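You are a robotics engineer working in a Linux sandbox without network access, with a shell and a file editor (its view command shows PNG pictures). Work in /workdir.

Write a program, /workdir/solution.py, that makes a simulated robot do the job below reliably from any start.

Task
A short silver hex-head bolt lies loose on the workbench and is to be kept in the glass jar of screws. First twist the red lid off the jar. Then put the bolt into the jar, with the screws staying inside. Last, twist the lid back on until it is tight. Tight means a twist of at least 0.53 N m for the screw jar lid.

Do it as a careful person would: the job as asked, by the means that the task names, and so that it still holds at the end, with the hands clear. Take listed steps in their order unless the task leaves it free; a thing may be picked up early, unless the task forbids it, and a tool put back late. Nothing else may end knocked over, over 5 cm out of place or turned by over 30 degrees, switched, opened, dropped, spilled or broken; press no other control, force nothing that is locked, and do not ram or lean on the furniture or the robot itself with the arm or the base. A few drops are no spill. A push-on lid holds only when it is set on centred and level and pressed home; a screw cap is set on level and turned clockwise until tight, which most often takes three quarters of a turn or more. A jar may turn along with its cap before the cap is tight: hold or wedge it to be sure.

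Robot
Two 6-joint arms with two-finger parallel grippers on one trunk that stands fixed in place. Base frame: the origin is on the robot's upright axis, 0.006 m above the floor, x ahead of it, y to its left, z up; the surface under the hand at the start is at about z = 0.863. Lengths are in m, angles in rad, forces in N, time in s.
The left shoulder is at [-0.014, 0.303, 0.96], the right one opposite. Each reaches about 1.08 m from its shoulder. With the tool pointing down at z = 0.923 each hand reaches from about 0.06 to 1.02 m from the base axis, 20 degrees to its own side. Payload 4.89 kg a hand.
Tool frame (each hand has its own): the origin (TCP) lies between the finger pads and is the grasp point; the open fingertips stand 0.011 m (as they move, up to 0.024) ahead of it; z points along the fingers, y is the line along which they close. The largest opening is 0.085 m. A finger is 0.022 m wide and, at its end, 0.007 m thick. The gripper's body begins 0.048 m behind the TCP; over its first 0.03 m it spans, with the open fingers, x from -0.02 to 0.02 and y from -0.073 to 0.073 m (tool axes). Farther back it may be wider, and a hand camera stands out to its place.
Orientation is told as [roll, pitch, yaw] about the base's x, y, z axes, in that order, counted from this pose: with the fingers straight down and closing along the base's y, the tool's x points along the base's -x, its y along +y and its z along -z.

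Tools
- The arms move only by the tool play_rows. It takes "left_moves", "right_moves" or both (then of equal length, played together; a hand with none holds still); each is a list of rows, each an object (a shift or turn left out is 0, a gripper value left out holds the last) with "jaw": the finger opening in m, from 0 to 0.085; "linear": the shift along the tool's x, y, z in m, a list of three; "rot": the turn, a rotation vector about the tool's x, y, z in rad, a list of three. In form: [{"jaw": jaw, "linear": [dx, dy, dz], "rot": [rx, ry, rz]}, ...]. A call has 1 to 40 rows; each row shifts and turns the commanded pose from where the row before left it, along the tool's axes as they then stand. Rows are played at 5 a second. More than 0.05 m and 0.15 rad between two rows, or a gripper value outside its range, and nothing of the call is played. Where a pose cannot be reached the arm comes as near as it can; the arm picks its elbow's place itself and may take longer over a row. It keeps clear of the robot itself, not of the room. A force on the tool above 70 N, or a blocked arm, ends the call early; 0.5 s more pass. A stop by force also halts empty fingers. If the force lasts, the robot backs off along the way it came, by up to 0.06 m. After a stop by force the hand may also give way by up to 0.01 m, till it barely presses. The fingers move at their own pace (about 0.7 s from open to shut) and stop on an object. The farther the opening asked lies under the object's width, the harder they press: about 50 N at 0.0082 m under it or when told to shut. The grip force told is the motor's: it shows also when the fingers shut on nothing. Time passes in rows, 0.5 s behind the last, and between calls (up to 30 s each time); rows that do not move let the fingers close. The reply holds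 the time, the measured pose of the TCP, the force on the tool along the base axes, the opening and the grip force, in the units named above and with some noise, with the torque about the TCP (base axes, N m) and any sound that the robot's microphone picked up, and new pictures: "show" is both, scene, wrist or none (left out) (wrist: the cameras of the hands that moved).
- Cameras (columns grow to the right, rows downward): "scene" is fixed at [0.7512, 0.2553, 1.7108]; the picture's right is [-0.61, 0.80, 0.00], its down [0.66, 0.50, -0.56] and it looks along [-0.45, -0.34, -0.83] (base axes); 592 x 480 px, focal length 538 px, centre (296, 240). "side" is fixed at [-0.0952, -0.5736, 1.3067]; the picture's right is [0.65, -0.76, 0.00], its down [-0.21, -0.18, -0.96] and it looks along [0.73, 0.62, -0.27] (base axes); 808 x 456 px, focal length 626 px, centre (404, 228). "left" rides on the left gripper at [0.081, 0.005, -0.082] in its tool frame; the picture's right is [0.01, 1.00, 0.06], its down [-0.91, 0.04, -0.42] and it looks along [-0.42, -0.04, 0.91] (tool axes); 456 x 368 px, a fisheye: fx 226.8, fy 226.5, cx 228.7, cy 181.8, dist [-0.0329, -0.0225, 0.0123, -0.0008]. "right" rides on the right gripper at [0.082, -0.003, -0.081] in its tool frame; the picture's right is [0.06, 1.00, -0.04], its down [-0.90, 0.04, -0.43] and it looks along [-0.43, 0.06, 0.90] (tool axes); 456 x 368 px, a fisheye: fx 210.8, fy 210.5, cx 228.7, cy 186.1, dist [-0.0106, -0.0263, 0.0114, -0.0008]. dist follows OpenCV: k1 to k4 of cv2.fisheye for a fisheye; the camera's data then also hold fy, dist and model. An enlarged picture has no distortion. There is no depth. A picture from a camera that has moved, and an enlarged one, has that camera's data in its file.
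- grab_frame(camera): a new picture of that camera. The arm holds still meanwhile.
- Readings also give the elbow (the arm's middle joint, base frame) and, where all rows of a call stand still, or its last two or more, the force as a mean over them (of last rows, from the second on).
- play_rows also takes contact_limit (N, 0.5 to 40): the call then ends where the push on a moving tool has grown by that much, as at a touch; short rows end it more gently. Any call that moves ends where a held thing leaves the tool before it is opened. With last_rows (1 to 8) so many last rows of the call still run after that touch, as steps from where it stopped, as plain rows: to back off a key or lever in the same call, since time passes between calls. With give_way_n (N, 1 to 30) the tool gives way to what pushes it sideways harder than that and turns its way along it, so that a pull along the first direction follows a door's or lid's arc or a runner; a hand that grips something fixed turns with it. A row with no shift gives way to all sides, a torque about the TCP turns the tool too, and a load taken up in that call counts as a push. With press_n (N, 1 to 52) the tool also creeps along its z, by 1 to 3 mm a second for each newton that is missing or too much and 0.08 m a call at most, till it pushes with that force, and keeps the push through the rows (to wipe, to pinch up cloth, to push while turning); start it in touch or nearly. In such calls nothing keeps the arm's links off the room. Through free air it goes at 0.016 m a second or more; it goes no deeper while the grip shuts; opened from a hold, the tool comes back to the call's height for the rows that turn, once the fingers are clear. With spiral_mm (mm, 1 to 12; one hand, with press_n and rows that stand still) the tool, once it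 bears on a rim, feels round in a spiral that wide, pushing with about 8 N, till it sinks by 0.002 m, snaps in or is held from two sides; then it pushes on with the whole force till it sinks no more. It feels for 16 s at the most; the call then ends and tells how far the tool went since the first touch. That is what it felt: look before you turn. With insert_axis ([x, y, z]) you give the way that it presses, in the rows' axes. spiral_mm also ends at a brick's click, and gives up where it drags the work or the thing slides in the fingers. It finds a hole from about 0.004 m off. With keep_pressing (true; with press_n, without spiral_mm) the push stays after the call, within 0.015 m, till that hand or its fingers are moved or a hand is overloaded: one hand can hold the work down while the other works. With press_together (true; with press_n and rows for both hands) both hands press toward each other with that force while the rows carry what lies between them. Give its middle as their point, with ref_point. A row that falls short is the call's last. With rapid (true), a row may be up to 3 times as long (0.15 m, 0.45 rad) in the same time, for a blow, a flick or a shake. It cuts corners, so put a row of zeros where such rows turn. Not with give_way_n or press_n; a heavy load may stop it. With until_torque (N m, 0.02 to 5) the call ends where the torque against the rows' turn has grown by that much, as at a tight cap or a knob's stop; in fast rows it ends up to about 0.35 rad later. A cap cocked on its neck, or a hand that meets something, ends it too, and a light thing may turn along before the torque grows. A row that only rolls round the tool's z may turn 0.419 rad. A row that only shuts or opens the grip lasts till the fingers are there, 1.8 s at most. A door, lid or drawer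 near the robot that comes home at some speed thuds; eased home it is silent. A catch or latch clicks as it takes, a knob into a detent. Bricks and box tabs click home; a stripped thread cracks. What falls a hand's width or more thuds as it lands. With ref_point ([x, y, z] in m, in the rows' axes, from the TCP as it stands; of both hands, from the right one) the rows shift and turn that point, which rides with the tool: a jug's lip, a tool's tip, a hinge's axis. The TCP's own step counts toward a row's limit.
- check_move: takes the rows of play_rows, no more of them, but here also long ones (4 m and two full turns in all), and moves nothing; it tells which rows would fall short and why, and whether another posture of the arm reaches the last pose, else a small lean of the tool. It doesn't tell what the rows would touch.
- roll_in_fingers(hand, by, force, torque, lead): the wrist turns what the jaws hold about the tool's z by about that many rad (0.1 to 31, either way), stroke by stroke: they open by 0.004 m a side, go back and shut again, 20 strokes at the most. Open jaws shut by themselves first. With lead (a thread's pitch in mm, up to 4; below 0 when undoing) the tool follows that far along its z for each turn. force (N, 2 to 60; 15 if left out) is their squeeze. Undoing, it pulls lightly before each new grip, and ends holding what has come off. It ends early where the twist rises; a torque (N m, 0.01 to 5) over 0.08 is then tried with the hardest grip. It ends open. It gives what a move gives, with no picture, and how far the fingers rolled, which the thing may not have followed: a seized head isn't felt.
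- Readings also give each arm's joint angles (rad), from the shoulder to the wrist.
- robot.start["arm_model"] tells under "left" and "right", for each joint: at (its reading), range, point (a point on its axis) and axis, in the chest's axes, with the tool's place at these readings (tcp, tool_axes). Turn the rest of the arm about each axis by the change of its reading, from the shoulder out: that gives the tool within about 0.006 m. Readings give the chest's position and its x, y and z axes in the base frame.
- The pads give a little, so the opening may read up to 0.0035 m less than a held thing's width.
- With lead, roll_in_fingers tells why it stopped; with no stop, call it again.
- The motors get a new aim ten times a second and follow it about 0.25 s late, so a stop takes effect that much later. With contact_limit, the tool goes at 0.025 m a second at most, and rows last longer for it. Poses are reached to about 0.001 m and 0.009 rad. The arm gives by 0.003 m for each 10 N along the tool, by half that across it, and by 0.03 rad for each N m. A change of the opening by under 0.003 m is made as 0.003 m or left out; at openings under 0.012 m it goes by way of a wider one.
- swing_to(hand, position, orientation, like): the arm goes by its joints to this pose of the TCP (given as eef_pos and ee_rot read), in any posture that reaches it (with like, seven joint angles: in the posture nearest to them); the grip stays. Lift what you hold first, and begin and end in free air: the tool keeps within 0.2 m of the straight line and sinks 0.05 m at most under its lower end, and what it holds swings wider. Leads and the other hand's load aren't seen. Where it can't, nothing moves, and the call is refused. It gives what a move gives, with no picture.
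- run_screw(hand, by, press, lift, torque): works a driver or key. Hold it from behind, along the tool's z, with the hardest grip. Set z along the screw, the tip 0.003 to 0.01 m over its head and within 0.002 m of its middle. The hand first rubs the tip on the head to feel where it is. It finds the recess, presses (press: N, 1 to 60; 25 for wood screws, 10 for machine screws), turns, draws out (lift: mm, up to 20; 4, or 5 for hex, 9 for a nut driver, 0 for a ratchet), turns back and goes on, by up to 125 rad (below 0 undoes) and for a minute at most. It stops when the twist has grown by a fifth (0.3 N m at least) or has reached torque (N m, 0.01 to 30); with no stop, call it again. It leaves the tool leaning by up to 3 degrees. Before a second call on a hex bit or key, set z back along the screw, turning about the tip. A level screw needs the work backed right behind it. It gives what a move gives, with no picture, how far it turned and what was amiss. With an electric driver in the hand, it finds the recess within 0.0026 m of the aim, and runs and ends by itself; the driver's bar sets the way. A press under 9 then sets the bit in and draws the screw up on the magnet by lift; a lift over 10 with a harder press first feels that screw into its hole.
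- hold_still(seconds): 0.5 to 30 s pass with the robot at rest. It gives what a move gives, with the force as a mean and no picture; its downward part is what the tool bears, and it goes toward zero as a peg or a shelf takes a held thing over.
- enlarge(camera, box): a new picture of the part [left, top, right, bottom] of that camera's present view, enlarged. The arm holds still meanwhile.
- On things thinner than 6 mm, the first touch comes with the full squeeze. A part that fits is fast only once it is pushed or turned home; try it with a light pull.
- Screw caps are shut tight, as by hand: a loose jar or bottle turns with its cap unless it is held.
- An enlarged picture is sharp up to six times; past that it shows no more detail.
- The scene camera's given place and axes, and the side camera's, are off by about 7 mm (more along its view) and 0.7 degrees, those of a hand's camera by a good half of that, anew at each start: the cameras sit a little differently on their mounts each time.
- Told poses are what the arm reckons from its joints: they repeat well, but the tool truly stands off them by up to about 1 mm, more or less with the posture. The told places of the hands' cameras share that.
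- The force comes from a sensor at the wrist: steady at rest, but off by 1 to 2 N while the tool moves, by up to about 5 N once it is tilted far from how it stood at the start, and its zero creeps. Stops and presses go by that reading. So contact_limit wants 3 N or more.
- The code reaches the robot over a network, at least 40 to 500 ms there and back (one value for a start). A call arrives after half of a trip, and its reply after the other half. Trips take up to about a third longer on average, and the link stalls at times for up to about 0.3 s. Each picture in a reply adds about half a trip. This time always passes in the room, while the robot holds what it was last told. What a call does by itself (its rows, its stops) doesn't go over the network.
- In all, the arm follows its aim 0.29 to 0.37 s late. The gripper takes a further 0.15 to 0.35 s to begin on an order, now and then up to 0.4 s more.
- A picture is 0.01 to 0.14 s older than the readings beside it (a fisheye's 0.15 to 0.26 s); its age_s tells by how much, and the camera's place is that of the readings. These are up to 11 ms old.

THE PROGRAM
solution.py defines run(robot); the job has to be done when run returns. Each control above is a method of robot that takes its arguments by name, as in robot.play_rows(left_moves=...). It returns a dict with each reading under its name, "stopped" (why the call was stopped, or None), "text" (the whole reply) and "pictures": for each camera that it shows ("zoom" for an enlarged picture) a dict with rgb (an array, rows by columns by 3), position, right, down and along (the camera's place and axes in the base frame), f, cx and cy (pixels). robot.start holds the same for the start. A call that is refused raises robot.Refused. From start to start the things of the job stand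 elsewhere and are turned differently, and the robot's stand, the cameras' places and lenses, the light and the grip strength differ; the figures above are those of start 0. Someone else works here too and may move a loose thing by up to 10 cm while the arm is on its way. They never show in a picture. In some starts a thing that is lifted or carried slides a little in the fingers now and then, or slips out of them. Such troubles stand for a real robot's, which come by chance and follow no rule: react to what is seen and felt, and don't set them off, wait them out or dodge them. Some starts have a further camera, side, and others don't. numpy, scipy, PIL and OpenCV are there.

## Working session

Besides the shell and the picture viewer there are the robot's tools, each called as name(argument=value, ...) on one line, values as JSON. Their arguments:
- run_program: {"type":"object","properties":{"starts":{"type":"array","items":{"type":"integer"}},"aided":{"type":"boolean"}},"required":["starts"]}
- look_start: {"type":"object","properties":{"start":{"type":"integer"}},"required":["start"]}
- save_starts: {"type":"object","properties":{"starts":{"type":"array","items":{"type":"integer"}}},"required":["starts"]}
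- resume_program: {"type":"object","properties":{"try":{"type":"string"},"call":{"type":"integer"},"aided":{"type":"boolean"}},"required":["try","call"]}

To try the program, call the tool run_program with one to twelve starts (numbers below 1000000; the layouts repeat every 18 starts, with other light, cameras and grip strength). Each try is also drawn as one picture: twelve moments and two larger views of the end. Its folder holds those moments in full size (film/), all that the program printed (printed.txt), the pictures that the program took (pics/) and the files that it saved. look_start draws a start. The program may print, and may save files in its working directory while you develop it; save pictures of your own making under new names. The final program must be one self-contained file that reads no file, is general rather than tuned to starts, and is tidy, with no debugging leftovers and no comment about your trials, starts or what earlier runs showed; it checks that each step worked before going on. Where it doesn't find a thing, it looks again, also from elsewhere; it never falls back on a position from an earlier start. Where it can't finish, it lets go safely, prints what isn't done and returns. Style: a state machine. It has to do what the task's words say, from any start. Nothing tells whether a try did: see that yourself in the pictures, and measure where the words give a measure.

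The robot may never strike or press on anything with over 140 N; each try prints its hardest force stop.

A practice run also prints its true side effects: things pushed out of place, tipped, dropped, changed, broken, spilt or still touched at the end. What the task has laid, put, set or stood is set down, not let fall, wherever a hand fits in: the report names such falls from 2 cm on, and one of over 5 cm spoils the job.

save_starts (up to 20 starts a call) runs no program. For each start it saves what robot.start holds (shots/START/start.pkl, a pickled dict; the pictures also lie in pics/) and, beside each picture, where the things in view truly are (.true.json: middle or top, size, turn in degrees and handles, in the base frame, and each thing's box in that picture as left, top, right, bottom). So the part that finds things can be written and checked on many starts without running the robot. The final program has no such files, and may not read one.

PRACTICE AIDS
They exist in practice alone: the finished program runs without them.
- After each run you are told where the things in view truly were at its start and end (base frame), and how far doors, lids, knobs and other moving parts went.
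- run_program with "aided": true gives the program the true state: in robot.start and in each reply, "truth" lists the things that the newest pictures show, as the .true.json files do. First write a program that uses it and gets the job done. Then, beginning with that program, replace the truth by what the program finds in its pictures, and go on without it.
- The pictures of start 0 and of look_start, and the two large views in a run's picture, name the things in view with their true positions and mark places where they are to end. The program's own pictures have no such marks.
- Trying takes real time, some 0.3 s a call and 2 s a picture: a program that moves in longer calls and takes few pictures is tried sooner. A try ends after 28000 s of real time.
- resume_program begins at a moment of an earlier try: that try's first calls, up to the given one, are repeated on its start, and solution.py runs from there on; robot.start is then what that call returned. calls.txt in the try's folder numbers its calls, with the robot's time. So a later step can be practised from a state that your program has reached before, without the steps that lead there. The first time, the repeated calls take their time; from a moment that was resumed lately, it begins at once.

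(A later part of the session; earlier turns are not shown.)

```bash
cd /workdir/dev && cat p3_hand.py devtail.py
```

```text
# ---------------------------------------------------------------- moving

class Hand:
    """One arm with its gripper and camera. It keeps track of the commanded pose, p and R."""

    def __init__(self, robot, readings, side):
        self.robot, self.readings, self.side = robot, readings, side
        self.outward = 1.0 if side == "left" else -1.0
        self.kinematics = Kinematics(readings["arm_model"][side], np.array(readings["chest position"]), readings["chest axes"])
        self.p, self.R = self.measured()
        self.camera = self.R.T @ (np.array(readings["pictures"][side]["position"]) - self.p)
        self.camera_error = np.zeros(3)
        self.calibrated = False
        self.flip = 1
        self.load, self.load_width = None, 0.0

    def read(self, name):
        return np.array(self.readings[f"{self.side}_{name}"], float)

    def measured(self):
        return self.read("eef_pos"), Rotation.from_euler("xyz", self.read("ee_rot")).as_matrix() @ DOWN

    @property
    def joints(self):
        return self.read("joint angles")

    @property
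    def width(self):
        return float(self.read("gripper_width"))

    def holds(self, width, tolerance):
        return abs(self.width - width) < tolerance and self.read("grasp_force") > 10

    def solve(self, p, R, flip=None):
        """Joint readings for a pose that keeps off the joints' ends and the singular postures, or None."""
        q = self.kinematics.inverse(p, R, flip or self.flip)
        if q is None or q[3] < 0.3 or abs(math.sin(q[5])) < 0.35:
            return None
        spare = np.delete(np.minimum(q - self.kinematics.range[:, 0], self.kinematics.range[:, 1] - q), 2)
        return q if spare.min() > 0.04 else None

    def balls(self, q, jaw):
        """The hand, what it carries and the arm as balls (x, y, z, radius)."""
        points, p, R = self.kinematics.forward(q)
        finger = np.array([[0, jaw / 2 + 0.005, 0.008, 0.012], [0, jaw / 2 + 0.008, -0.012, 0.014],
                           [0, jaw / 2 + 0.016, -0.030, 0.018], [0, 0.15 * jaw + 0.04, -0.050, 0.017],
                           [0, 0.08 * jaw + 0.05, -0.070, 0.017], [0, 0.015, -0.068, 0.024]])
        body = [[-0.04, 0, -0.102, 0.026], [self.camera[0], 0, self.camera[2] - 0.016, 0.021],
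                [0, 0, -0.12, 0.043], [0, 0, -0.16, 0.043], [0, 0, -0.20, 0.045], [0, 0, -0.25, 0.055]]
        load = {None: [], "lid": [[x, 0, 0.014, 0.02] for x in (-0.016, 0.016)], "bolt": [[0.01, 0, 0.04, 0.018]]}
        hand = np.array([*body, *finger, *(finger * [1, -1, 1, 1]), *load[self.load]])
        hand[:, :3] = p + hand[:, :3] @ R.T
        inboard = (points[1] - points[0]) * [1, 1, 0]
        links = [(points[4], points[5], 3, 0.058), (points[3], points[4], 9, 0.05), (points[3], points[3] + inboard, 3, 0.075),
                 (points[1], points[3] + inboard, 7, 0.065)]
        return np.vstack([hand] + [np.c_[np.linspace(a, b, n), np.full(n, radius)] for a, b, n, radius in links])

    def follow(self, poses, jaw=None, settle=0, **options):
        """Play one row for each pose. False if the robot ended the call early."""
        poses = list(poses) + [poses[-1]] * settle
        for first in range(0, len(poses), 40):
            part = [(self.p, self.R)] + poses[first:first + 40]
            rows = [{"linear": (R.T @ (p1 - p)).tolist(), "rot": turn_between(R, R1).tolist()}
                    for (p, R), (p1, R1) in zip(part, part[1:])]
            if jaw is not None:
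                rows[0]["jaw"] = float(jaw)
            reply = self.robot.play_rows(**{f"{self.side}_moves": rows}, **options)
            self.readings.update(reply)
            self.p, self.R = self.stopping_place(part, rows) if reply["stopped"] else part[-1]
            if self.load and not self.holds(self.load_width, 0.006):
                raise Slipped(self.load)
            if reply["stopped"]:
                return False
        return True

    def stopping_place(self, poses, rows):
        """After a stop the commanded pose lies on the rows' way, as far along as the tool got."""
        here, axes = self.measured()
        way = [(p + R @ row["linear"] * s, R @ turn(np.multiply(row["rot"], s)))
               for (p, R), row in zip(poses, rows) for s in np.linspace(0, 1, 11)]
        misses = [np.linalg.norm(p - here) + 0.1 * np.linalg.norm(R - axes) for p, R in way]
        return way[np.argmin(misses)] if min(misses) < 0.008 else (here, axes)

    def line_to(self, p, R, step):
        rotation = turn_between(self.R, R)
        count = max(1, math.ceil(np.linalg.norm(p - self.p) / step), math.ceil(np.linalg.norm(rotation) / 0.14))
        return [(self.p + (p - self.p) * s, self.R @ turn(rotation * s)) for s in np.arange(1, count + 1) / count]

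    def move(self, p, R=None, step=0.03, **options):
        return self.follow(self.line_to(p, self.R if R is None else R, step), **options)

    def feel(self, p, limit=4.0):
        """Move gently; False if something is in the way."""
        return self.move(p, step=0.004, contact_limit=limit)

    def touch_down(self, lowest):
        """Sink slowly until something is touched; False if nothing is down to that height."""
        return not self.move(at_height(self.p, lowest), step=0.0015, contact_limit=3.0)

    def rise(self, by, **options):
        return self.move(self.p + UP * by, step=0.015, **options)

    def true_up(self):
        """At rest in free air, take out any difference between the commanded and the measured pose."""
        (p, R), (here, axes) = (self.p, self.R), self.measured()
        if np.linalg.norm(here - p) > 0.02:
            raise Stuck(f"the {self.side} arm didn't get where it was sent")
        if np.linalg.norm(here - p) > 0.001 or np.linalg.norm(turn_between(axes, R)) > 0.008:
            self.p, self.R = here, axes
            self.move(p, R, settle=2)

    def twist(self, angle, step, **options):
        """Turn clockwise about the tool's z, following the jar's thread."""
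        parts = np.linspace(0, angle, math.ceil(abs(angle) / step) + 1)[1:]
        return self.follow([(self.p - UP * THREAD_LEAD * a, self.R @ turn([0, 0, a])) for a in parts], **options)

    def room_to_twist(self, sense, q=None):
        """How far the last joint lets the tool turn clockwise (sense 1) or the other way (sense -1)."""
        k = self.kinematics
        roll = (self.joints if q is None else q)[6]
        return k.range[6, 1] - roll if sense * (k.axis[6] @ k.tool[:, 2]) > 0 else roll - k.range[6, 0]

    def set_jaw(self, opening):
        self.load = None
        self.follow([(self.p, self.R)], jaw=opening, settle=2)

    def carry(self, thing):
        self.load, self.load_width = thing, self.width

    def swing(self, p, R, flip):
        """Go to a pose by the joints, which can also turn the wrist over."""
        q = self.kinematics.inverse(p, R, flip)
        orientation = Rotation.from_matrix(R @ DOWN).as_euler("xyz").tolist()
        self.readings.update(self.robot.swing_to(hand=self.side, position=p.tolist(), orientation=orientation, like=q.tolist()))
        self.p, self.R, self.flip = p, R, flip
        self.follow([(p, R)])
        self.true_up()

    def picture(self):
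        data = self.robot.grab_frame(camera=self.side)["pictures"][self.side]
        return View(self.side, data, self.R @ self.camera_error)




import pickle, time, traceback
np.set_printoptions(precision=4, suppress=True, linewidth=220)
_LOG = []
_R = [None]
def note(*a):
    _LOG.append(' '.join(f'{x:.4f}' if isinstance(x, (float, np.floating)) else str(x) for x in a))
    if a[0] == 'STATE' and _R[0]:
        _R[0].state = a[1]; _LOG[-1] += f'  #{_R[0].n} t={_R[0].clock} ' + _R[0].short()
class Spy:
    def __init__(self, robot):
        self.robot, self.start, self.Refused = robot, robot.start, robot.Refused
        self.truth, self.n, self.clock, self.state, self.views = {}, 0, 0, '', []
        self.see(robot.start)
    def see(self, r):
        for t in r.get('truth') or []: self.truth[t['name']] = t
    def short(self):
        return ' '.join(f"{n[-4:]}{t['centre']}y{t['yaw']:.0f}t{t['tilt']}" for n, t in self.truth.items() if 'jar' in n or 'bolt' in n)
    def __getattr__(self, name):
        def call(**kw):
            try:
                r = getattr(self.robot, name)(**kw)
            except self.Refused as e:
                _LOG.append(f'  !REFUSED {name} {e}'); raise
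            self.n += 1; self.see(r); self.clock = r.get('clock', self.clock)
            if name in ('play_rows', 'swing_to'):
                s = kw.get('hand') or ('left' if 'left_moves' in kw else 'right')
                ex = {k: v for k, v in r.items() if k not in self.start and k != 'truth' and 'mean' not in k and 'allow' not in k and 'stopped' not in k}
                _LOG.append(f"  .{self.n} {self.clock} {s[0]} n{len(kw.get(s + '_moves', []))} {r[s + '_eef_pos']} q6 {r[s + '_joint angles'][6]} w{r[s + '_gripper_width']} g{r[s + '_grasp_force']} f{r[s + '_force']} tz{r[s + '_ft_torque'][2]} {(r['stopped'] or '')[:110]} {self.short()}")
                if ex or (r['stopped'] and 'as was asked' not in r['stopped'] and 'torque grew' not in r['stopped']): _LOG.append(f"  !EXTRA #{self.n} {ex} {r['stopped']}")
            for c, v in (r.get('pictures') or {}).items():
                self.views.append((self.n, self.state, kw.get('camera'), c, {**v, 'rgb': cv2.imencode('.png', v['rgb'])[1]}, dict(self.truth)))
            return r
        return call
def run(robot):
    spy = _R[0] = Spy(robot); t = time.process_time()
    try:
        globals().get('dev_job', Job)(spy).run()
    except Exception:
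        _LOG.append('!CRASH ' + traceback.format_exc()); print(_LOG[-1])
    note('STATE', 'end'); note('cpu', time.process_time() - t)
    open('log.txt', 'w').write('\n'.join(_LOG) + '\n'); pickle.dump(spy.views, open('views.pkl', 'wb'))
```

```bash
cd /workdir/dev && head -c 29000 p4_job.py
```

```text
# ---------------------------------------------------------------- the workplace

class Workplace:
    """What is known of the bench and the things on it, and how the hands look and get about there."""

    YAWS = np.arange(36) * math.pi / 18

    def __init__(self, robot):
        self.robot = robot
        readings = dict(robot.start)
        self.hands = [Hand(robot, readings, side) for side in ("left", "right")]
        self.worker, self.holder = self.hands
        self.bench = BENCH_Z
        self.map = None
        self.jar = None    # the middle of its foot
        self.lid = None    # the middle of its top, while it lies on the bench
        self.bolt = None   # x, y, z and the heading from head to tip

    # -- keeping clear

    def over_jar(self, height, shift=0.0):
        return at_height(self.jar, self.bench + height) + shift

    def obstacles(self, hand, shift=None):
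        """Balls for the other arm and the jar, as they are or after the holder has slid the jar by shift."""
        other = self.holder if hand is self.worker else self.worker
        q = other.joints if shift is None else other.solve(other.p + shift, other.R)
        balls = list(other.balls(q, other.width))
        if self.jar is not None:
            foot = self.over_jar(0.0, 0.0 if shift is None else shift)
            balls += [[*(foot + UP * z), JAR_RADIUS + 0.002] for z in (0.015, 0.04, 0.06)]
            balls += [[*(foot + UP * 0.09 + 0.02 * heading(a)), 0.015] for a in self.YAWS[::4]]
        return np.array(balls)

    def crowding(self, balls):
        """How far the balls reach into other things on the bench, or toward the wall and the room's sides."""
        worst = np.max(abs(balls[:, 1]) + balls[:, 3]) - 0.60
        if self.map is not None:
            low = balls[balls[:, 2] - balls[:, 3] < self.bench + 0.08]
            worst = max(worst, np.max(self.map.depth(balls) + balls[:, 3]) - 0.40, *(low[:, 3] - self.map.room(low)))
        return max(worst, 0.0)

    def best_pose(self, hand, poses, jaw, cost, least_gap=0.012, shift=None):
        """Of the poses in reach that clear the jar and the other arm, the one with the most room and least cost."""
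        others, rated = self.obstacles(hand, shift), []
        for p, R in poses:
            q = hand.solve(p, R)
            if q is not None:
                balls = hand.balls(q, jaw)
                gap = gap_between(balls, others)
                if gap >= least_gap:
                    rated.append((cost(q, balls) + 100 * self.crowding(balls) - 60 * min(gap, 0.04), p, R))
        best = min(rated, key=lambda r: r[0], default=[math.inf])
        return best[1:] if best[0] < math.inf else None

    @staticmethod
    def least_turn(hand):
        return lambda q, balls: 0.3 * abs(q[6] - hand.joints[6])

    def route(self, hand, p, R, z):
        """Poses up to the height z, across and down to p; the tool turns the way that its joints allow."""
        a, b = at_height(hand.p, max(z, hand.p[2])), at_height(p, max(z, p[2]))
        qa, qb = hand.kinematics.inverse(a, hand.R, hand.flip), hand.kinematics.inverse(b, R, hand.flip)
        if qa is None or qb is None:
            return None
        shares = np.linspace(0, 1, 17)
        axes = [hand.kinematics.forward(qa + (qb - qa) * s)[2] for s in shares]
        rate = 16 * max(np.linalg.norm(turn_between(u, v)) for u, v in zip(axes, axes[1:]))
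        step = 0.025 if hand.load else 0.04
        count = max(1, math.ceil(rate / 0.14), math.ceil(np.linalg.norm(b - a) / step))
        across = [(a + (b - a) * s, hand.kinematics.forward(qa + (qb - qa) * s)[2]) for s in np.arange(1, count) / count]
        up = [(x, hand.R) for x in np.linspace(hand.p, a, math.ceil((a[2] - hand.p[2]) / step) + 1)[1:]]
        down = [(x, R) for x in np.linspace(b, p, math.ceil((b[2] - p[2]) / step) + 1)]
        return up + across + down

    def travel(self, hand, p, R, jaw=None):
        """Bring a hand to a pose by the lowest route that is clear."""
        others, opening, rated = self.obstacles(hand), max(hand.width, jaw or 0.0), []
        for height in (0.05, 0.09, 0.14, 0.18, 0.23, 0.28, 0.34):
            poses = self.route(hand, p, R, self.bench + height)
            postures = [hand.kinematics.inverse(*pose, hand.flip) for pose in poses or []]
            if poses and all(q is not None for q in postures):
                balls = np.vstack([hand.balls(q, opening) for q in postures])
                gap = gap_between(balls, others)
                if gap > 0.002 and np.min(balls[:, 2] - balls[:, 3]) > self.bench:
                    rated.append((height + 20 * self.crowding(balls) - 20 * min(gap, 0.02), poses))
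        if not rated:
            raise Stuck(f"the {self.side} hand has no clear way")
        if not hand.follow(min(rated, key=lambda r: r[0])[1], jaw=jaw, settle=2):
            raise Stuck(f"the {self.side} arm was stopped on its way")
        hand.true_up()

    def rest_pose(self, hand):
        places = [np.array([0.36, hand.outward * y, self.bench + 0.33]) for y in (0.30, 0.35, 0.40, 0.45)]
        return next((p for p in places if self.jar is None or apart(p, self.jar) > 0.33), places[-1]), tool_axes(0.0)

    # -- looking

    def pictures(self, hands):
        return [View("scene", self.robot.grab_frame(camera="scene")["pictures"]["scene"])] + [hand.picture() for hand in hands]

    def enlarged(self, view, place, half=0.06):
        pixels = view.project([place + half * heading(a) for a in self.YAWS])
        box = np.clip([pixels.min(0), pixels.max(0)], 0, view.size).round().astype(int)
        data = self.robot.enlarge(camera=view.name, box=box.ravel().tolist())["pictures"]["zoom"]
        return View(view.name, data, view.correction)

    def search(self, hands, find):
        """Apply find to new pictures, from where the hands are and then from elsewhere over the bench."""
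        found = find(self.pictures(hands))
        for x, y in ((0.52, 0.28), (0.60, 0.05), (0.50, -0.12), (0.66, 0.34), (0.38, 0.32)):
            for hand in hands:
                if found is None:
                    place = np.array([x, hand.outward * y, self.bench + 0.28])
                    pose = self.best_pose(hand, [(place, tool_axes(a)) for a in self.YAWS], 0.085, lambda q, _: abs(q[6]), 0.04)
                    if pose:
                        self.travel(hand, *pose, jaw=0.085)
                        found = find(self.pictures(hands))
        return found

    def spot_bolt(self, views):
        """Check the likely places in enlarged pictures until one holds the bolt."""
        for place in bolt_candidates(views, self.bench):
            if self.map is not None and self.map.depth(place) < -0.03:
                continue
            seeing = [view for view in views if view.shows(view.project(place), 8)]
            seeing.sort(key=lambda view: -view.focal[0] * (view.position - place)[2] ** 3 / np.sum((view.position - place) ** 2) ** 2)
            for view in seeing[:2]:
                bolt = fit_bolt(self.enlarged(view, place), place)
                if bolt is not None:
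                    return bolt
        return None

    def look_poses(self, hand, place):
        """Poses that have the hand's camera straight above a place."""
        return [(at_height(place - R @ hand.camera, place[2] + LOOK_HEIGHT), R) for R in map(tool_axes, self.YAWS)]

    def measure(self, hand, fit, place, cost=None):
        """Look straight down on a thing. Gives what fit makes of it, or None, and the picture."""
        for _ in range(3):
            poses = self.look_poses(hand, place[:3])
            choices = (self.best_pose(hand, [(p + UP * extra, R) for p, R in poses], hand.width, cost or self.least_turn(hand))
                       for extra in (0.0, 0.06, 0.12))
            pose = next(filter(None, choices), None)
            if pose is None:
                raise Stuck(f"the {hand.side} hand can't get its camera over the place")
            self.travel(hand, *pose)
            view = self.enlarged(hand.picture(), place[:3])
            found = fit(view, place[:3])
            note('measured', fit.__name__, found)  # DEV
            if found is None or apart(found, place) < 0.015:
                return found, view
            place = found
        return None, view

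    def calibrate(self, hand, top):
        """Measure the lid with the hand turned three ways; the differences tell how its camera truly sits."""
        hand.camera_error, rows, seen = np.zeros(3), [], []
        for roll in np.array([1.8, 0.0, -1.8]) * np.sign(hand.joints[6] or 1.0):
            top, _ = self.measure(hand, fit_circle, top, lambda q, _: 3 * abs(q[6] - roll))
            if top is None:
                return None
            rows.append(np.c_[np.eye(2), -hand.R[:2, :2]])
            seen.append(top[:2])
        rows, seen = np.vstack(rows), np.concatenate(seen)
        fit = np.linalg.solve(rows.T @ rows + np.diag([0, 0, 0.01, 0.01]), rows.T @ seen)
        note('calibrated', fit, rows @ fit - seen)  # DEV
        if np.max(abs(rows @ fit - seen)) > 0.002 or np.linalg.norm(fit[2:]) > 0.016:
            return None
        hand.camera_error, hand.calibrated = np.array([*fit[2:], 0.0]), True
        return at_height(fit, top[2])

    # -- choosing grips and places

    def hold_pose(self, bearing, back=0.0, up=0.0, shift=0.0):
        """The holder's pose with its fingers round the jar, pointing along bearing, camera on top."""
        p = self.over_jar(HOLD_HEIGHT + up, shift) - (0.002 + back) * heading(bearing)
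        return p, tool_axes(bearing + math.pi, math.pi / 2 - HOLD_DIP)

    def hold_bearings(self):
        """Bearings on which the holder can come at the jar, the best first."""
        hand, rated = self.holder, []
        bolt = np.array([[*self.bolt[:3], BOLT_LENGTH / 2]])
        for bearing in -hand.outward * np.arange(-0.7, 1.3, 0.05):
            way = [hand.solve(*self.hold_pose(bearing, *offset), -1) for offset in ((0, 0), (HOLD_STANDOFF, 0), (HOLD_STANDOFF, 0.19))]
            if any(q is None for q in way):
                continue
            balls = np.vstack([hand.balls(q, 0.085) for q in way[:2]])
            cost = abs(bearing + 0.4 * hand.outward) + 40 * self.crowding(balls) - 60 * min(gap_between(balls, bolt), 0.04)
            cost += max(6 * max(q[3] - 2.55, 0) + 4 * max(0.7 - abs(math.sin(q[5])), 0) for q in way)
            rated.append((cost, bearing))
        return [bearing for _, bearing in sorted(rated)]

    def worker_reaches_jar(self, shift=0.0):
        poses = self.look_poses(self.worker, self.over_jar(LID_TOP, shift))[::3]
        return np.mean([self.worker.solve(*pose) is not None for pose in poses]) > 0.65

    def slide_is_free(self, shift):
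        """Whether the holder can slide the jar by shift without leaving the bench or meeting anything."""
        hand, gaps = self.holder, []
        loose = np.array([[*thing[:3], 0.032] for thing in (self.bolt, self.lid) if thing is not None])
        for share in np.linspace(0, 1, 7):
            q, foot = hand.solve(hand.p + shift * share, hand.R), self.over_jar(0.01, shift * share)
            if q is None:
                return False
            balls = np.vstack([hand.balls(q, hand.width), [*foot, JAR_RADIUS]])
            gaps.append([min(gap_between(balls, loose), 0.01), -self.crowding(balls + [0, 0, 0, 0.01])])
        depth, now = self.map.depth(foot), self.map.depth(self.jar)
        return np.all(np.array(gaps) >= np.array(gaps[0]) - 1e-4) and 0.07 <= depth <= max(now, 0.12)

    def jar_slide(self, suits):
        """The shortest free slide of the jar after which the worker reaches it and suits(shift) holds."""
        for distance in np.arange(0.03, 0.36, 0.02):
            for shift in (distance * heading(a) for a in self.YAWS):
                if self.map.depth(self.jar + shift) >= 0.07 and self.worker_reaches_jar(shift) and self.slide_is_free(shift) and suits(shift):
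                    return shift
        raise Stuck("there is no room to work round the jar")

    def lid_pose(self, top, shift=None, least_gap=0.006):
        """The worker's pose for taking or leaving the lid on the bench."""
        poses = [(top + UP * LID_GRIP, tool_axes(a)) for a in self.YAWS]
        return self.best_pose(self.worker, poses, 0.085, lambda q, _: -0.3 * self.worker.room_to_twist(1, q), least_gap, shift)

    def upright_pose(self, bolt, shift=None, least_gap=0.005):
        """The worker's pose for taking the bolt from straight above."""
        p = at_height(bolt[:3] + 0.004 * heading(bolt[3]), self.bench + FINGERTIP)
        poses = [(p, tool_axes(bolt[3] + a)) for a in (0, math.pi)]
        return self.best_pose(self.worker, poses, BOLT_OPEN, self.least_turn(self.worker), least_gap, shift)

    def slanted_pose(self, bolt, least_gap=0.01):
        """The worker's pose for taking the bolt's tip with the fingers' corners, so that it will hang head down."""
        R = tool_axes(bolt[3], BOLT_LEAN)
        p = at_height(bolt[:3] + 0.012 * heading(bolt[3]), self.bench) - R @ [-FINGER_HALF_WIDTH, 0, FINGERTIP]

        def cost(q, balls):
            low = balls[balls[:, 2] - balls[:, 3] < self.bench + 0.08]
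            in_front = np.max(self.map.depth(low)) < max(0.18, self.map.depth(bolt) + 0.02)
            off_lid = gap_between(balls, np.array([[*(self.lid - UP * 0.04), 0.05]])) > 0
            return 0.0 if in_front and off_lid and self.crowding(balls) == 0 else math.inf

        return self.best_pose(self.worker, [(p, R)], BOLT_OPEN, cost, least_gap)

    def free_places(self, near, avoid):
        """Bare places on the bench's front strip that are in reach and away from some things, the best first."""
        places = self.map.places[::4, ::4].reshape(-1, 2)
        depth = self.map.depth(places)
        cost = apart(places, near) + 2 * abs(depth - 0.11) + 8 * np.maximum(0.08 - self.map.room(places), 0)
        fit = (depth > 0.075) & (depth < 0.19) & (self.map.room(places) > 0.045)
        fit &= apart(places, self.worker.kinematics.point[0]) < 0.78
        for thing in avoid:
            fit &= apart(places, thing) > 0.11
        return [at_height(p, self.bench) for p in places[fit][np.argsort(cost[fit])]]

    def parking_pose(self):
        for place in self.free_places(self.jar, [self.jar] + ([] if self.bolt is None else [self.bolt])):
            pose = self.lid_pose(place + UP * LID_HEIGHT, least_gap=0.025)
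            if pose:
                return pose
        raise Stuck("there is no free place to set things down")

    def laying_pose(self, grip):
        """Where to bring the upright grip so that the bolt lies well for the slanted one."""
        places = self.free_places(self.bolt, [self.jar, self.lid])[:240:4]
        for place in places:
            for angle in sorted(wrap(self.YAWS), key=abs):
                bolts = [np.array([*place, self.bolt[3] + angle + error]) for error in (0, -0.15, 0.15)]
                if all(self.slanted_pose(bolt, 0.025) for bolt in bolts):
                    spin = turn(UP * angle)
                    pose = (place + spin @ (grip[0] - at_height(self.bolt, self.bench)), spin @ grip[1])
                    if self.best_pose(self.worker, [pose], BOLT_OPEN, lambda q, _: 0.0):
                        return pose
        raise Stuck("there is no free place to take the bolt afresh")

    def twisting_axes(self, sense):
        """Tool axes over the jar that leave the wrist nearly a full turn in that sense."""
        hand, p = self.worker, self.over_jar(LID_TOP + LID_GRIP)
        postures = [(hand.solve(p, R), R) for R in map(tool_axes, self.YAWS)]
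        return max((hand.room_to_twist(sense, q), k, R) for k, (q, R) in enumerate(postures) if q is not None)[2]


# ---------------------------------------------------------------- the state machine

class Job(Workplace):
    """Each state does one step, checks it and returns the next state."""

    MOST_VISITS = 8

    def __init__(self, robot):
        super().__init__(robot)
        self.bearing = None      # on which the holder has come down to the jar
        self.slides = []         # by which the jar has been slid from its place
        self.screws_alone = None
        self.opened = self.bolt_inside = self.tight = False

    def run(self):
        state, visits = self.survey, Counter()
        try:
            while state:
                visits[state.__name__] += 1
                note('STATE', state.__name__)  # DEV
                if visits[state.__name__] > self.MOST_VISITS:
                    raise Stuck(f"the step '{state.__name__.replace('_', ' ')}' keeps failing")
                try:
                    state = state()
                except Slipped:
                    state = self.recover
            print("Done: the bolt is in the jar and the lid is tight.")
        except (Stuck, self.robot.Refused) as trouble:
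            self.give_up(trouble)

    def survey(self):
        """Find the jar and the bolt, map the bench and share out the work."""
        views = []

        def find(pictures):
            views.extend(pictures)
            top = find_lid(pictures, self.bench + LID_TOP)
            self.jar = self.jar if top is None else at_height(top, self.bench)
            self.bolt = self.spot_bolt(pictures) if self.bolt is None else self.bolt
            return None if self.jar is None or self.bolt is None else True

        self.jar = self.bolt = None
        if not self.search(self.hands, find):
            raise Stuck(f"the {'jar' if self.jar is None else 'bolt'} wasn't found")
        self.map = BenchMap(views, self.bench, self.jar, self.bolt)
        self.worker, self.holder = sorted(self.hands, key=lambda hand: (
            apart(self.bolt, hand.kinematics.point[0]) > 0.82, hand.outward * (self.jar[1] - self.bolt[1])))
        note('survey', self.jar, self.bolt, self.worker.side, self.map.edge, self.map.inward)  # DEV
        self.travel(self.worker, *self.rest_pose(self.worker))
        return self.measure_jar

    def measure_jar(self):
        """Take the jar's place with the holder's camera and its height with the holder's fingertips."""
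        hand = self.holder
        top = self.calibrate(hand, self.over_jar(LID_TOP))
        if top is None:
            return self.start_over
        self.jar = at_height(top, self.bench)
        self.travel(hand, top + UP * (FINGERTIP + 0.035), hand.R, jaw=0.016)
        touched = hand.touch_down(top[2] + FINGERTIP - 0.03)
        bench = hand.read("eef_pos")[2] - FINGERTIP - LID_TOP
        hand.rise(0.1, jaw=0.085)
        if not touched or abs(bench - BENCH_Z) > 0.028:
            return self.start_over
        self.bench = bench
        self.bolt[2] = bench + SHANK / 2
        note('bench', bench)  # DEV
        return self.hold_jar

    def start_over(self):
        """The jar isn't where it was: clear the view and look afresh."""
        self.withdraw_holder()
        p, R = np.array([0.45, self.holder.outward * 0.3, self.bench + 0.33]), tool_axes(0.0)
        if self.holder.flip == 1:
            self.travel(self.holder, p, R, jaw=0.085)
        else:
            self.travel(self.worker, *self.rest_pose(self.worker), jaw=0.085)
            self.holder.swing(p, R, 1)
        return self.survey

    def hold_jar(self):
        """Grip the jar from the side, seeing on the way that it is still there."""
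        hand = self.holder
        for bearing in self.hold_bearings()[:24:3]:
            try:
                hand.swing(*self.hold_pose(bearing, HOLD_STANDOFF, 0.19), -1)
                break
            except self.robot.Refused:
                continue
        else:
            raise Stuck("the jar can't be gripped from the side")
        note('bearing', bearing, hand.joints)  # DEV
        top = self.over_jar(LID_TOP)
        seen = find_lid(self.pictures([hand]), top[2])
        if seen is not None and apart(seen, top) > 0.025:
            return self.start_over
        self.bearing = bearing
        hand.move(self.hold_pose(bearing, HOLD_STANDOFF, 0.1)[0])
        if not hand.feel(self.hold_pose(bearing, HOLD_STANDOFF)[0], 8.0):
            return self.start_over
        seen = lid_from_the_side(hand.picture(), top)
        note('side', seen, None if seen is None else hand.R.T @ (seen - top))  # DEV
        if seen is None or np.any(abs(hand.R.T @ (seen - top))[1:] > [0.006, 0.016]):
            return self.start_over
        if not hand.feel(self.hold_pose(bearing)[0], 8.0):
            return self.start_over
        hand.set_jaw(0.05)
        if not hand.holds(2 * JAR_RADIUS, 0.006):
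            return self.start_over
        if not self.worker_reaches_jar():
            self.slide_jar(self.jar_slide(lambda shift: True))
        return self.unscrew

    def slide_jar(self, shift):
        hand, before = self.holder, self.holder.p
        note('slide', shift)  # DEV
        arrived = hand.move(before + shift, step=0.005, contact_limit=15.0)
        self.slides.append(hand.p - before)
        self.jar = self.jar + self.slides[-1]
        if not arrived or not hand.holds(2 * JAR_RADIUS, 0.006):
            raise Stuck("the jar couldn't be slid along the bench")

    def make_room(self, suits):
        """Slide the jar away from a thing that lies too near to it for the worker."""
        shift = self.jar_slide(suits)
        self.travel(self.worker, *self.rest_pose(self.worker))
        self.slide_jar(shift)

    def unscrew(self):
        """Give the lid most of a turn anticlockwise and try with a light pull whether it is off."""
        hand, top = self.worker, self.over_jar(LID_TOP)
        top = self.measure(hand, fit_circle, top)[0] if hand.calibrated else self.calibrate(hand, top)
        if top is None:
            return self.unscrew
        self.jar = at_height(top, self.bench)
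        self.travel(hand, top + UP * 0.04, self.twisting_axes(-1), jaw=LID_OPEN)
        if hand.feel(top + UP * LID_GRIP):
            hand.set_jaw(LID_SHUT)
        if hand.holds(2 * LID_RADIUS, 0.005):
            hand.twist(-0.3, 0.03)
            hand.twist(0.15 - hand.room_to_twist(-1), 0.14)
            if hand.feel(hand.p + UP * 0.022, 6.0) and hand.holds(2 * LID_RADIUS, 0.005):
                hand.carry("lid")
                self.opened = True
                return self.park_lid
        hand.set_jaw(LID_OPEN)
        hand.rise(0.04)
        return self.unscrew

    def set_down(self, pose, opening):
        """Lower what the worker carries until it bears on the bench, and let go of it."""
        hand, (p, R) = self.worker, pose
        self.travel(hand, p + UP * 0.02, R)
        if not hand.touch_down(self.bench + FINGERTIP - 0.01):
            raise Stuck("the bench wasn't felt under the hand")
        hand.set_jaw(opening)
        hand.rise(0.04)

    def park_lid(self):
        pose = self.parking_pose()
        self.set_down(pose, LID_OPEN)
        self.lid = at_height(pose[0], self.bench + LID_HEIGHT)
        return self.look_into_jar

    def look_into_jar(self):
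        """Measure the open mouth, and see whether the bolt has joined the screws."""
        ring, view = self.measure(self.worker, fit_circle, self.over_jar(RING_TOP), lambda q, _: abs(self.worker.room_to_twist(1, q) - 4.5))
        if ring is None:
            return self.look_into_jar
        self.jar = at_height(ring, self.bench)
        contents = jar_contents(view, ring)
        if self.screws_alone is None:
            self.screws_alone = contents
        elif not self.bolt_inside and bolt_was_added(self.screws_alone, contents):
            self.bolt_inside, self.bolt = True, None
        return self.take_lid if self.bolt_inside or self.lid is None else self.locate_bolt

    def locate_bolt(self):
        hand = self.worker
        wanted = hand.kinematics.inverse(at_height(self.bolt, self.bench + 0.1), tool_axes(self.bolt[3]))
        cost = None if wanted is None else lambda q, _: 0.3 * abs(q[6] - wanted[6])
        bolt, _ = self.measure(hand, fit_bolt, self.bolt, cost)
        if bolt is None:
            bolt = self.search([hand], self.spot_bolt)
            if bolt is None:
                raise Stuck("the bolt wasn't found again")
            self.bolt = bolt
            return self.locate_bolt
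        self.bolt = bolt
        if self.slanted_pose(bolt):
            return self.take_bolt
        if self.upright_pose(bolt):
            return self.relay_bolt
        self.make_room(lambda shift: self.upright_pose(bolt, shift, 0.015))
        return self.look_into_jar

    def pinch_bolt(self, pose):
        """Feel for the bench on both sides of the shank, close on it and lift. False if that missed."""
        hand, (p, R) = self.worker, pose
        self.travel(hand, p + UP * 0.025, R, jaw=BOLT_OPEN)
        if hand.touch_down(p[2] - 0.008) and hand.p[2] < p[2] + 0.005:
            note('pinch', hand.p - p)  # DEV
            hand.rise(0.0013)
            hand.set_jaw(0.0)
            if hand.holds(SHANK, 0.003):
                hand.carry("bolt")
            else:
                hand.set_jaw(BOLT_OPEN)
        hand.rise(0.03)
        return hand.load is not None

    def relay_bolt(self):
        """Lay the bolt where there is room for the slanted grip."""
        grip = self.upright_pose(self.bolt)
        p, R = self.laying_pose(grip)
        if self.pinch_bolt(grip):
            self.set_down((p, R), BOLT_OPEN)
            self.bolt = np.array([*p[:2], self.bolt[2], self.bolt[3] - turn_between(grip[1], R)[2]])
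        return self.locate_bolt

    def take_bolt(self):
        return self.insert_bolt if self.pinch_bolt(self.slanted_pose(self.bolt)) else self.locate_bolt

    def insert_bolt(self):
        """Reach into the mouth with the bolt hanging head down, and let go of it at the screws."""
        hand = self.worker
        hand.rise(0.03)
        sideways = [tool_axes(self.bearing + a) for a in np.linspace(1.3, 2 * math.pi - 1.3, 15)]
        pose = self.best_pose(hand, [(self.over_jar(0.17), R) for R in sideways], SHANK, self.least_turn(hand), 0.0)
        if pose is None:
            raise Stuck("the jar's mouth is out of reach")
        R = pose[1]
        self.travel(hand, self.over_jar(0.18), R)
        for aside in (0.006, 0.012, 0.0):
            hand.move(self.over_jar(0.17) - aside * R[:, 0])
            if hand.feel(self.over_jar(0.127) - aside * R[:, 0], 3.0) and hand.feel(self.over_jar(0.113) - 0.002 * R[:, 0], 3.0):
                hand.touch_down(self.bench + 0.088)
                note('release', hand.p[2] - self.bench)  # DEV
                hand.set_jaw(hand.width + 0.005)
                hand.feel(hand.p + UP * 0.045, 10.0)
                hand.move(at_height(hand.p, self.bench + 0.17))
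                return self.look_into_jar
            hand.move(at_height(hand.p, self.bench + 0.17))
        p, R = self.parking_pose()
        self.set_down((p + UP * 0.04, R), BOLT_OPEN)
        self.bolt[:2] = p[:2]
        return self.look_into_jar

    def take_lid(self):
        hand = self.worker
        top = None
        if self.lid is not None:
            top, _ = self.measure(hand, fit_circle, self.lid)
        if top is None:
            self.lid = self.search([hand], lambda views: find_lid(views, self.bench + LID_HEIGHT))
            if self.lid is None:
                raise Stuck("the lid wasn't found again")
            return self.take_lid
        self.lid = top
        if not self.bolt_inside:
            return self.locate_bolt
        pose = self.lid_pose(top)
        if pose is None:
            self.make_room(lambda shift: self.lid_pose(top, shift, 0.015))
            return self.look_into_jar
        self.travel(hand, pose[0] + UP * 0.025, pose[1], jaw=LID_OPEN)
        if hand.feel(pose[0]):
            hand.set_jaw(LID_SHUT)
        if not hand.holds(2 * LID_RADIUS, 0.005):
            hand.set_jaw(LID_OPEN)
            hand.rise(0.04)
            return self.take_lid
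        hand.carry("lid")
        self.lid = None
        self.enlarged(hand.picture(), hand.p - UP * 0.015, 0.045)  # DEV
        hand.rise(0.02)
        return self.seat_lid

    def seat_lid(self):
        """Set the lid level on the neck; it has to sink as far as the thread's start."""
        hand, shut = self.worker, self.over_jar(LID_TOP + LID_GRIP)
        self.travel(hand, shut + UP * 0.035, self.twisting_axes(1))
        self.enlarged(hand.picture(), hand.p - UP * 0.015, 0.045)  # DEV
        hand.feel(shut + UP * 0.018)
        touched = hand.touch_down(shut[2] - 0.004)
        note('seat', touched, hand.p - shut)  # DEV
        if touched and hand.p[2] < shut[2] + 0.007:
            return self.tighten
        hand.move(shut + UP * 0.035)
        return self.park_lid

    def tighten(self):
        """Run the lid down its thread slowly, then add twist in small steps until it is tight."""
        hand = self.worker
        idle = hand.read("ft_torque")[2]
        hand.move(hand.p - UP * 0.0012)
        twist = 0.0
        if
```

```bash
cd /workdir/dev && tail -c +29001 p4_job.py
```

```text
 not hand.twist(hand.room_to_twist(1) - 0.3, 0.025, until_torque=0.2):
            while twist < TIGHTEN_TO and hand.room_to_twist(1) > 0.05:
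                hand.twist(0.012, 0.012, settle=2)
                twist = hand.read("ft_torque")[2] - idle
                note('twist', twist, hand.room_to_twist(-1))  # DEV
        height = hand.read("eef_pos")[2] - LID_GRIP - self.bench
        note('height', height)  # DEV
        hand.set_jaw(LID_OPEN)
        if twist >= TIGHT:
            self.tight = True
            hand.rise(0.05)
            return self.finish
        hand.follow([(hand.p, hand.R @ turn([0, 0, -a])) for a in np.arange(0.14, 3.2, 0.14)])
        hand.set_jaw(LID_SHUT)
        return self.tighten

    def recover(self):
        """Something fell from the worker's fingers: let it come to rest, then find out where."""
        hand = self.worker
        if hand.load == "bolt":
            self.bolt[:2] = hand.p[:2]
        else:
            self.lid = at_height(hand.p, self.bench + LID_HEIGHT)
        hand.load = None
        hand.rise(0.06, settle=5)
        return self.look_into_jar

    def withdraw_holder(self):
        """Slide the jar back to its place, let go of it and take the hand away."""
        hand = self.holder
        if self.bearing is None:
            return
        for shift in self.slides[::-1]:
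            self.slide_jar(-shift)
        self.slides = []
        hand.set_jaw(0.085)
        hand.move(at_height(self.hold_pose(self.bearing, HOLD_STANDOFF)[0], hand.p[2]), step=0.012)
        hand.move(at_height(hand.p, self.bench + HOLD_HEIGHT + 0.19))
        self.bearing = None

    def finish(self):
        self.travel(self.worker, *self.rest_pose(self.worker))
        self.withdraw_holder()

    def give_up(self, trouble):
        """Put down whatever is carried, take the hands away and say what is left undone."""
        def unload():
            if self.worker.load:
                p, R = self.parking_pose()
                self.set_down((p + UP * 0.04, R), LID_OPEN)

        for step in (unload, lambda: self.travel(self.worker, *self.rest_pose(self.worker)), self.withdraw_holder):
            try:
                step()
            except (Stuck, Slipped, self.robot.Refused) as more:
                self.worker.load = None
                print(f"While letting go: {more}")
        steps = (("twisting the lid off", self.opened), ("putting the bolt in", self.bolt_inside), ("tightening the lid", self.tight))
        print(f"Stopped because {trouble}. Not done: {', '.join(name for name, done in steps if not done) or 'tidying up'}.")


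def run(robot):
    Job(robot).run()
```

run_program(starts=[0], aided=true)

```text
start 0: the program ran to its end; ended at 131 s after 60 calls; force stops 0; side effects: short hex bolt is still touched; screw jar is still touched; picture: runs/009_start0/film.png
truly, at the start (base frame, m): screw jar middle [0.507, -0.188, 0.912], turned -164.0 degrees; short hex bolt middle [0.499, 0.186, 0.871], turned 39.0 degrees; screw jar lid middle [0.507, -0.188, 0.957], turned -164.0 degrees; cordless screwdriver bit middle [0.73, -0.43, 1.028], turned to -0.0 degrees (shut 0.0, open 360.0); pine block middle [0.646, -0.259, 0.883], turned -6.0 degrees; cork sanding block middle [0.606, -0.359, 0.879], turned 10.0 degrees; oak block middle [0.657, -0.169, 0.883], turned 2.0 degrees; beech block middle [0.646, -0.079, 0.883], turned 4.0 degrees
truly, at the end (base frame, m): screw jar middle [0.507, -0.189, 0.912], turned -165.0 degrees; short hex bolt middle [0.499, 0.186, 0.901], turned 38.0 degrees; screw jar lid middle [0.487, -0.064, 0.871], turned -44.0 degrees; oak block middle [0.657, -0.169, 0.883], turned 2.0 degrees; pine block middle [0.646, -0.259, 0.883], turned -6.0 degrees; beech block middle [0.646, -0.079, 0.883], turned 4.0 degrees; steel nail middle [0.666, 0.286, 0.926], slid to 0.0 (shut 0.0, open 0.021); cork sanding block middle [0.606, -0.359, 0.879], turned 10.0 degrees; nailing block middle [0.666, 0.321, 0.888], turned 90.0 degrees; copper nail middle [0.666, 0.356, 0.926], slid to 0.0 (shut 0.0, open 0.021); cross-pein hammer middle [0.798, 0.156, 0.875], turned -177.0 degrees; joiner mallet middle [0.791, 0.012, 0.891], turned 175.0 degrees; joiner bench bit drawer middle [0.63, -0.042, 0.677], slid to 0.0 (shut 0.0, open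 0.336); joiner bench marking drawer middle [0.631, 0.385, 0.678], slid to 0.0 (shut 0.0, open 0.336); cordless screwdriver bit middle [0.73, -0.43, 1.028], turned to -0.0 degrees (shut 0.0, open 360.0); tape measure middle [0.896, 0.221, 0.897], turned 20.0 degrees
truly, parts that move: cordless screwdriver bit turns from 0 (shut) to 360 (open) degrees: -0 at the start, -0 to -0 on the way, -0 at the end; cordless screwdriver trigger slides from 0 (shut) to 8 (open) mm: -0 at the start, -0 to -0 on the way, -0 at the end; joiner bench bit drawer slides from 0 (shut) to 336 (open) mm: 0 at the start, 0 to 0 on the way, 0 at the end; steel nail slides from 0 (shut) to 21 (open) mm: 0 at the start, 0 to 0 on the way, 0 at the end; copper nail slides from 0 (shut) to 21 (open) mm: 0 at the start, 0 to 0 on the way, 0 at the end; joiner bench fixings drawer slides from 0 (shut) to 336 (open) mm: 0 at the start, 0 to 0 on the way, 0 at the end; joiner bench marking drawer slides from 0 (shut) to 336 (open) mm: 0 at the start, 0 to 0 on the way, 0 at the end
!CRASH Traceback (most recent call last):
  File "solution.py", line 1273, in run
    globals().get('dev_job', Job)(spy).run()
    ~~~~~~~~~~~~~~~~~~~~~~~~~~~~~~~~~~~~~~^^
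  File "solution.py", line 898, in run
    state = state()
  File "solution.py", line 1091, in relay_bolt
    self.set_down((p, R), BOLT_OPEN)
    ~~~~~~~~~~~~~^^^^^^^^^^^^^^^^^^^
  File "solution.py", line 1027, in set_down
    self.travel(hand, p + UP * 0.02, R)
    ~~~~~~~~~~~^^^^^^^^^^^^^^^^^^^^^^^^
  File "solution.py", line 682, in travel
    raise Stuck(f"the {self.side} hand has no clear way")
                       ^^^^^^^^^
AttributeError: 'Job' object has no attribute 'side'. Did you mean: 'slides'?
```

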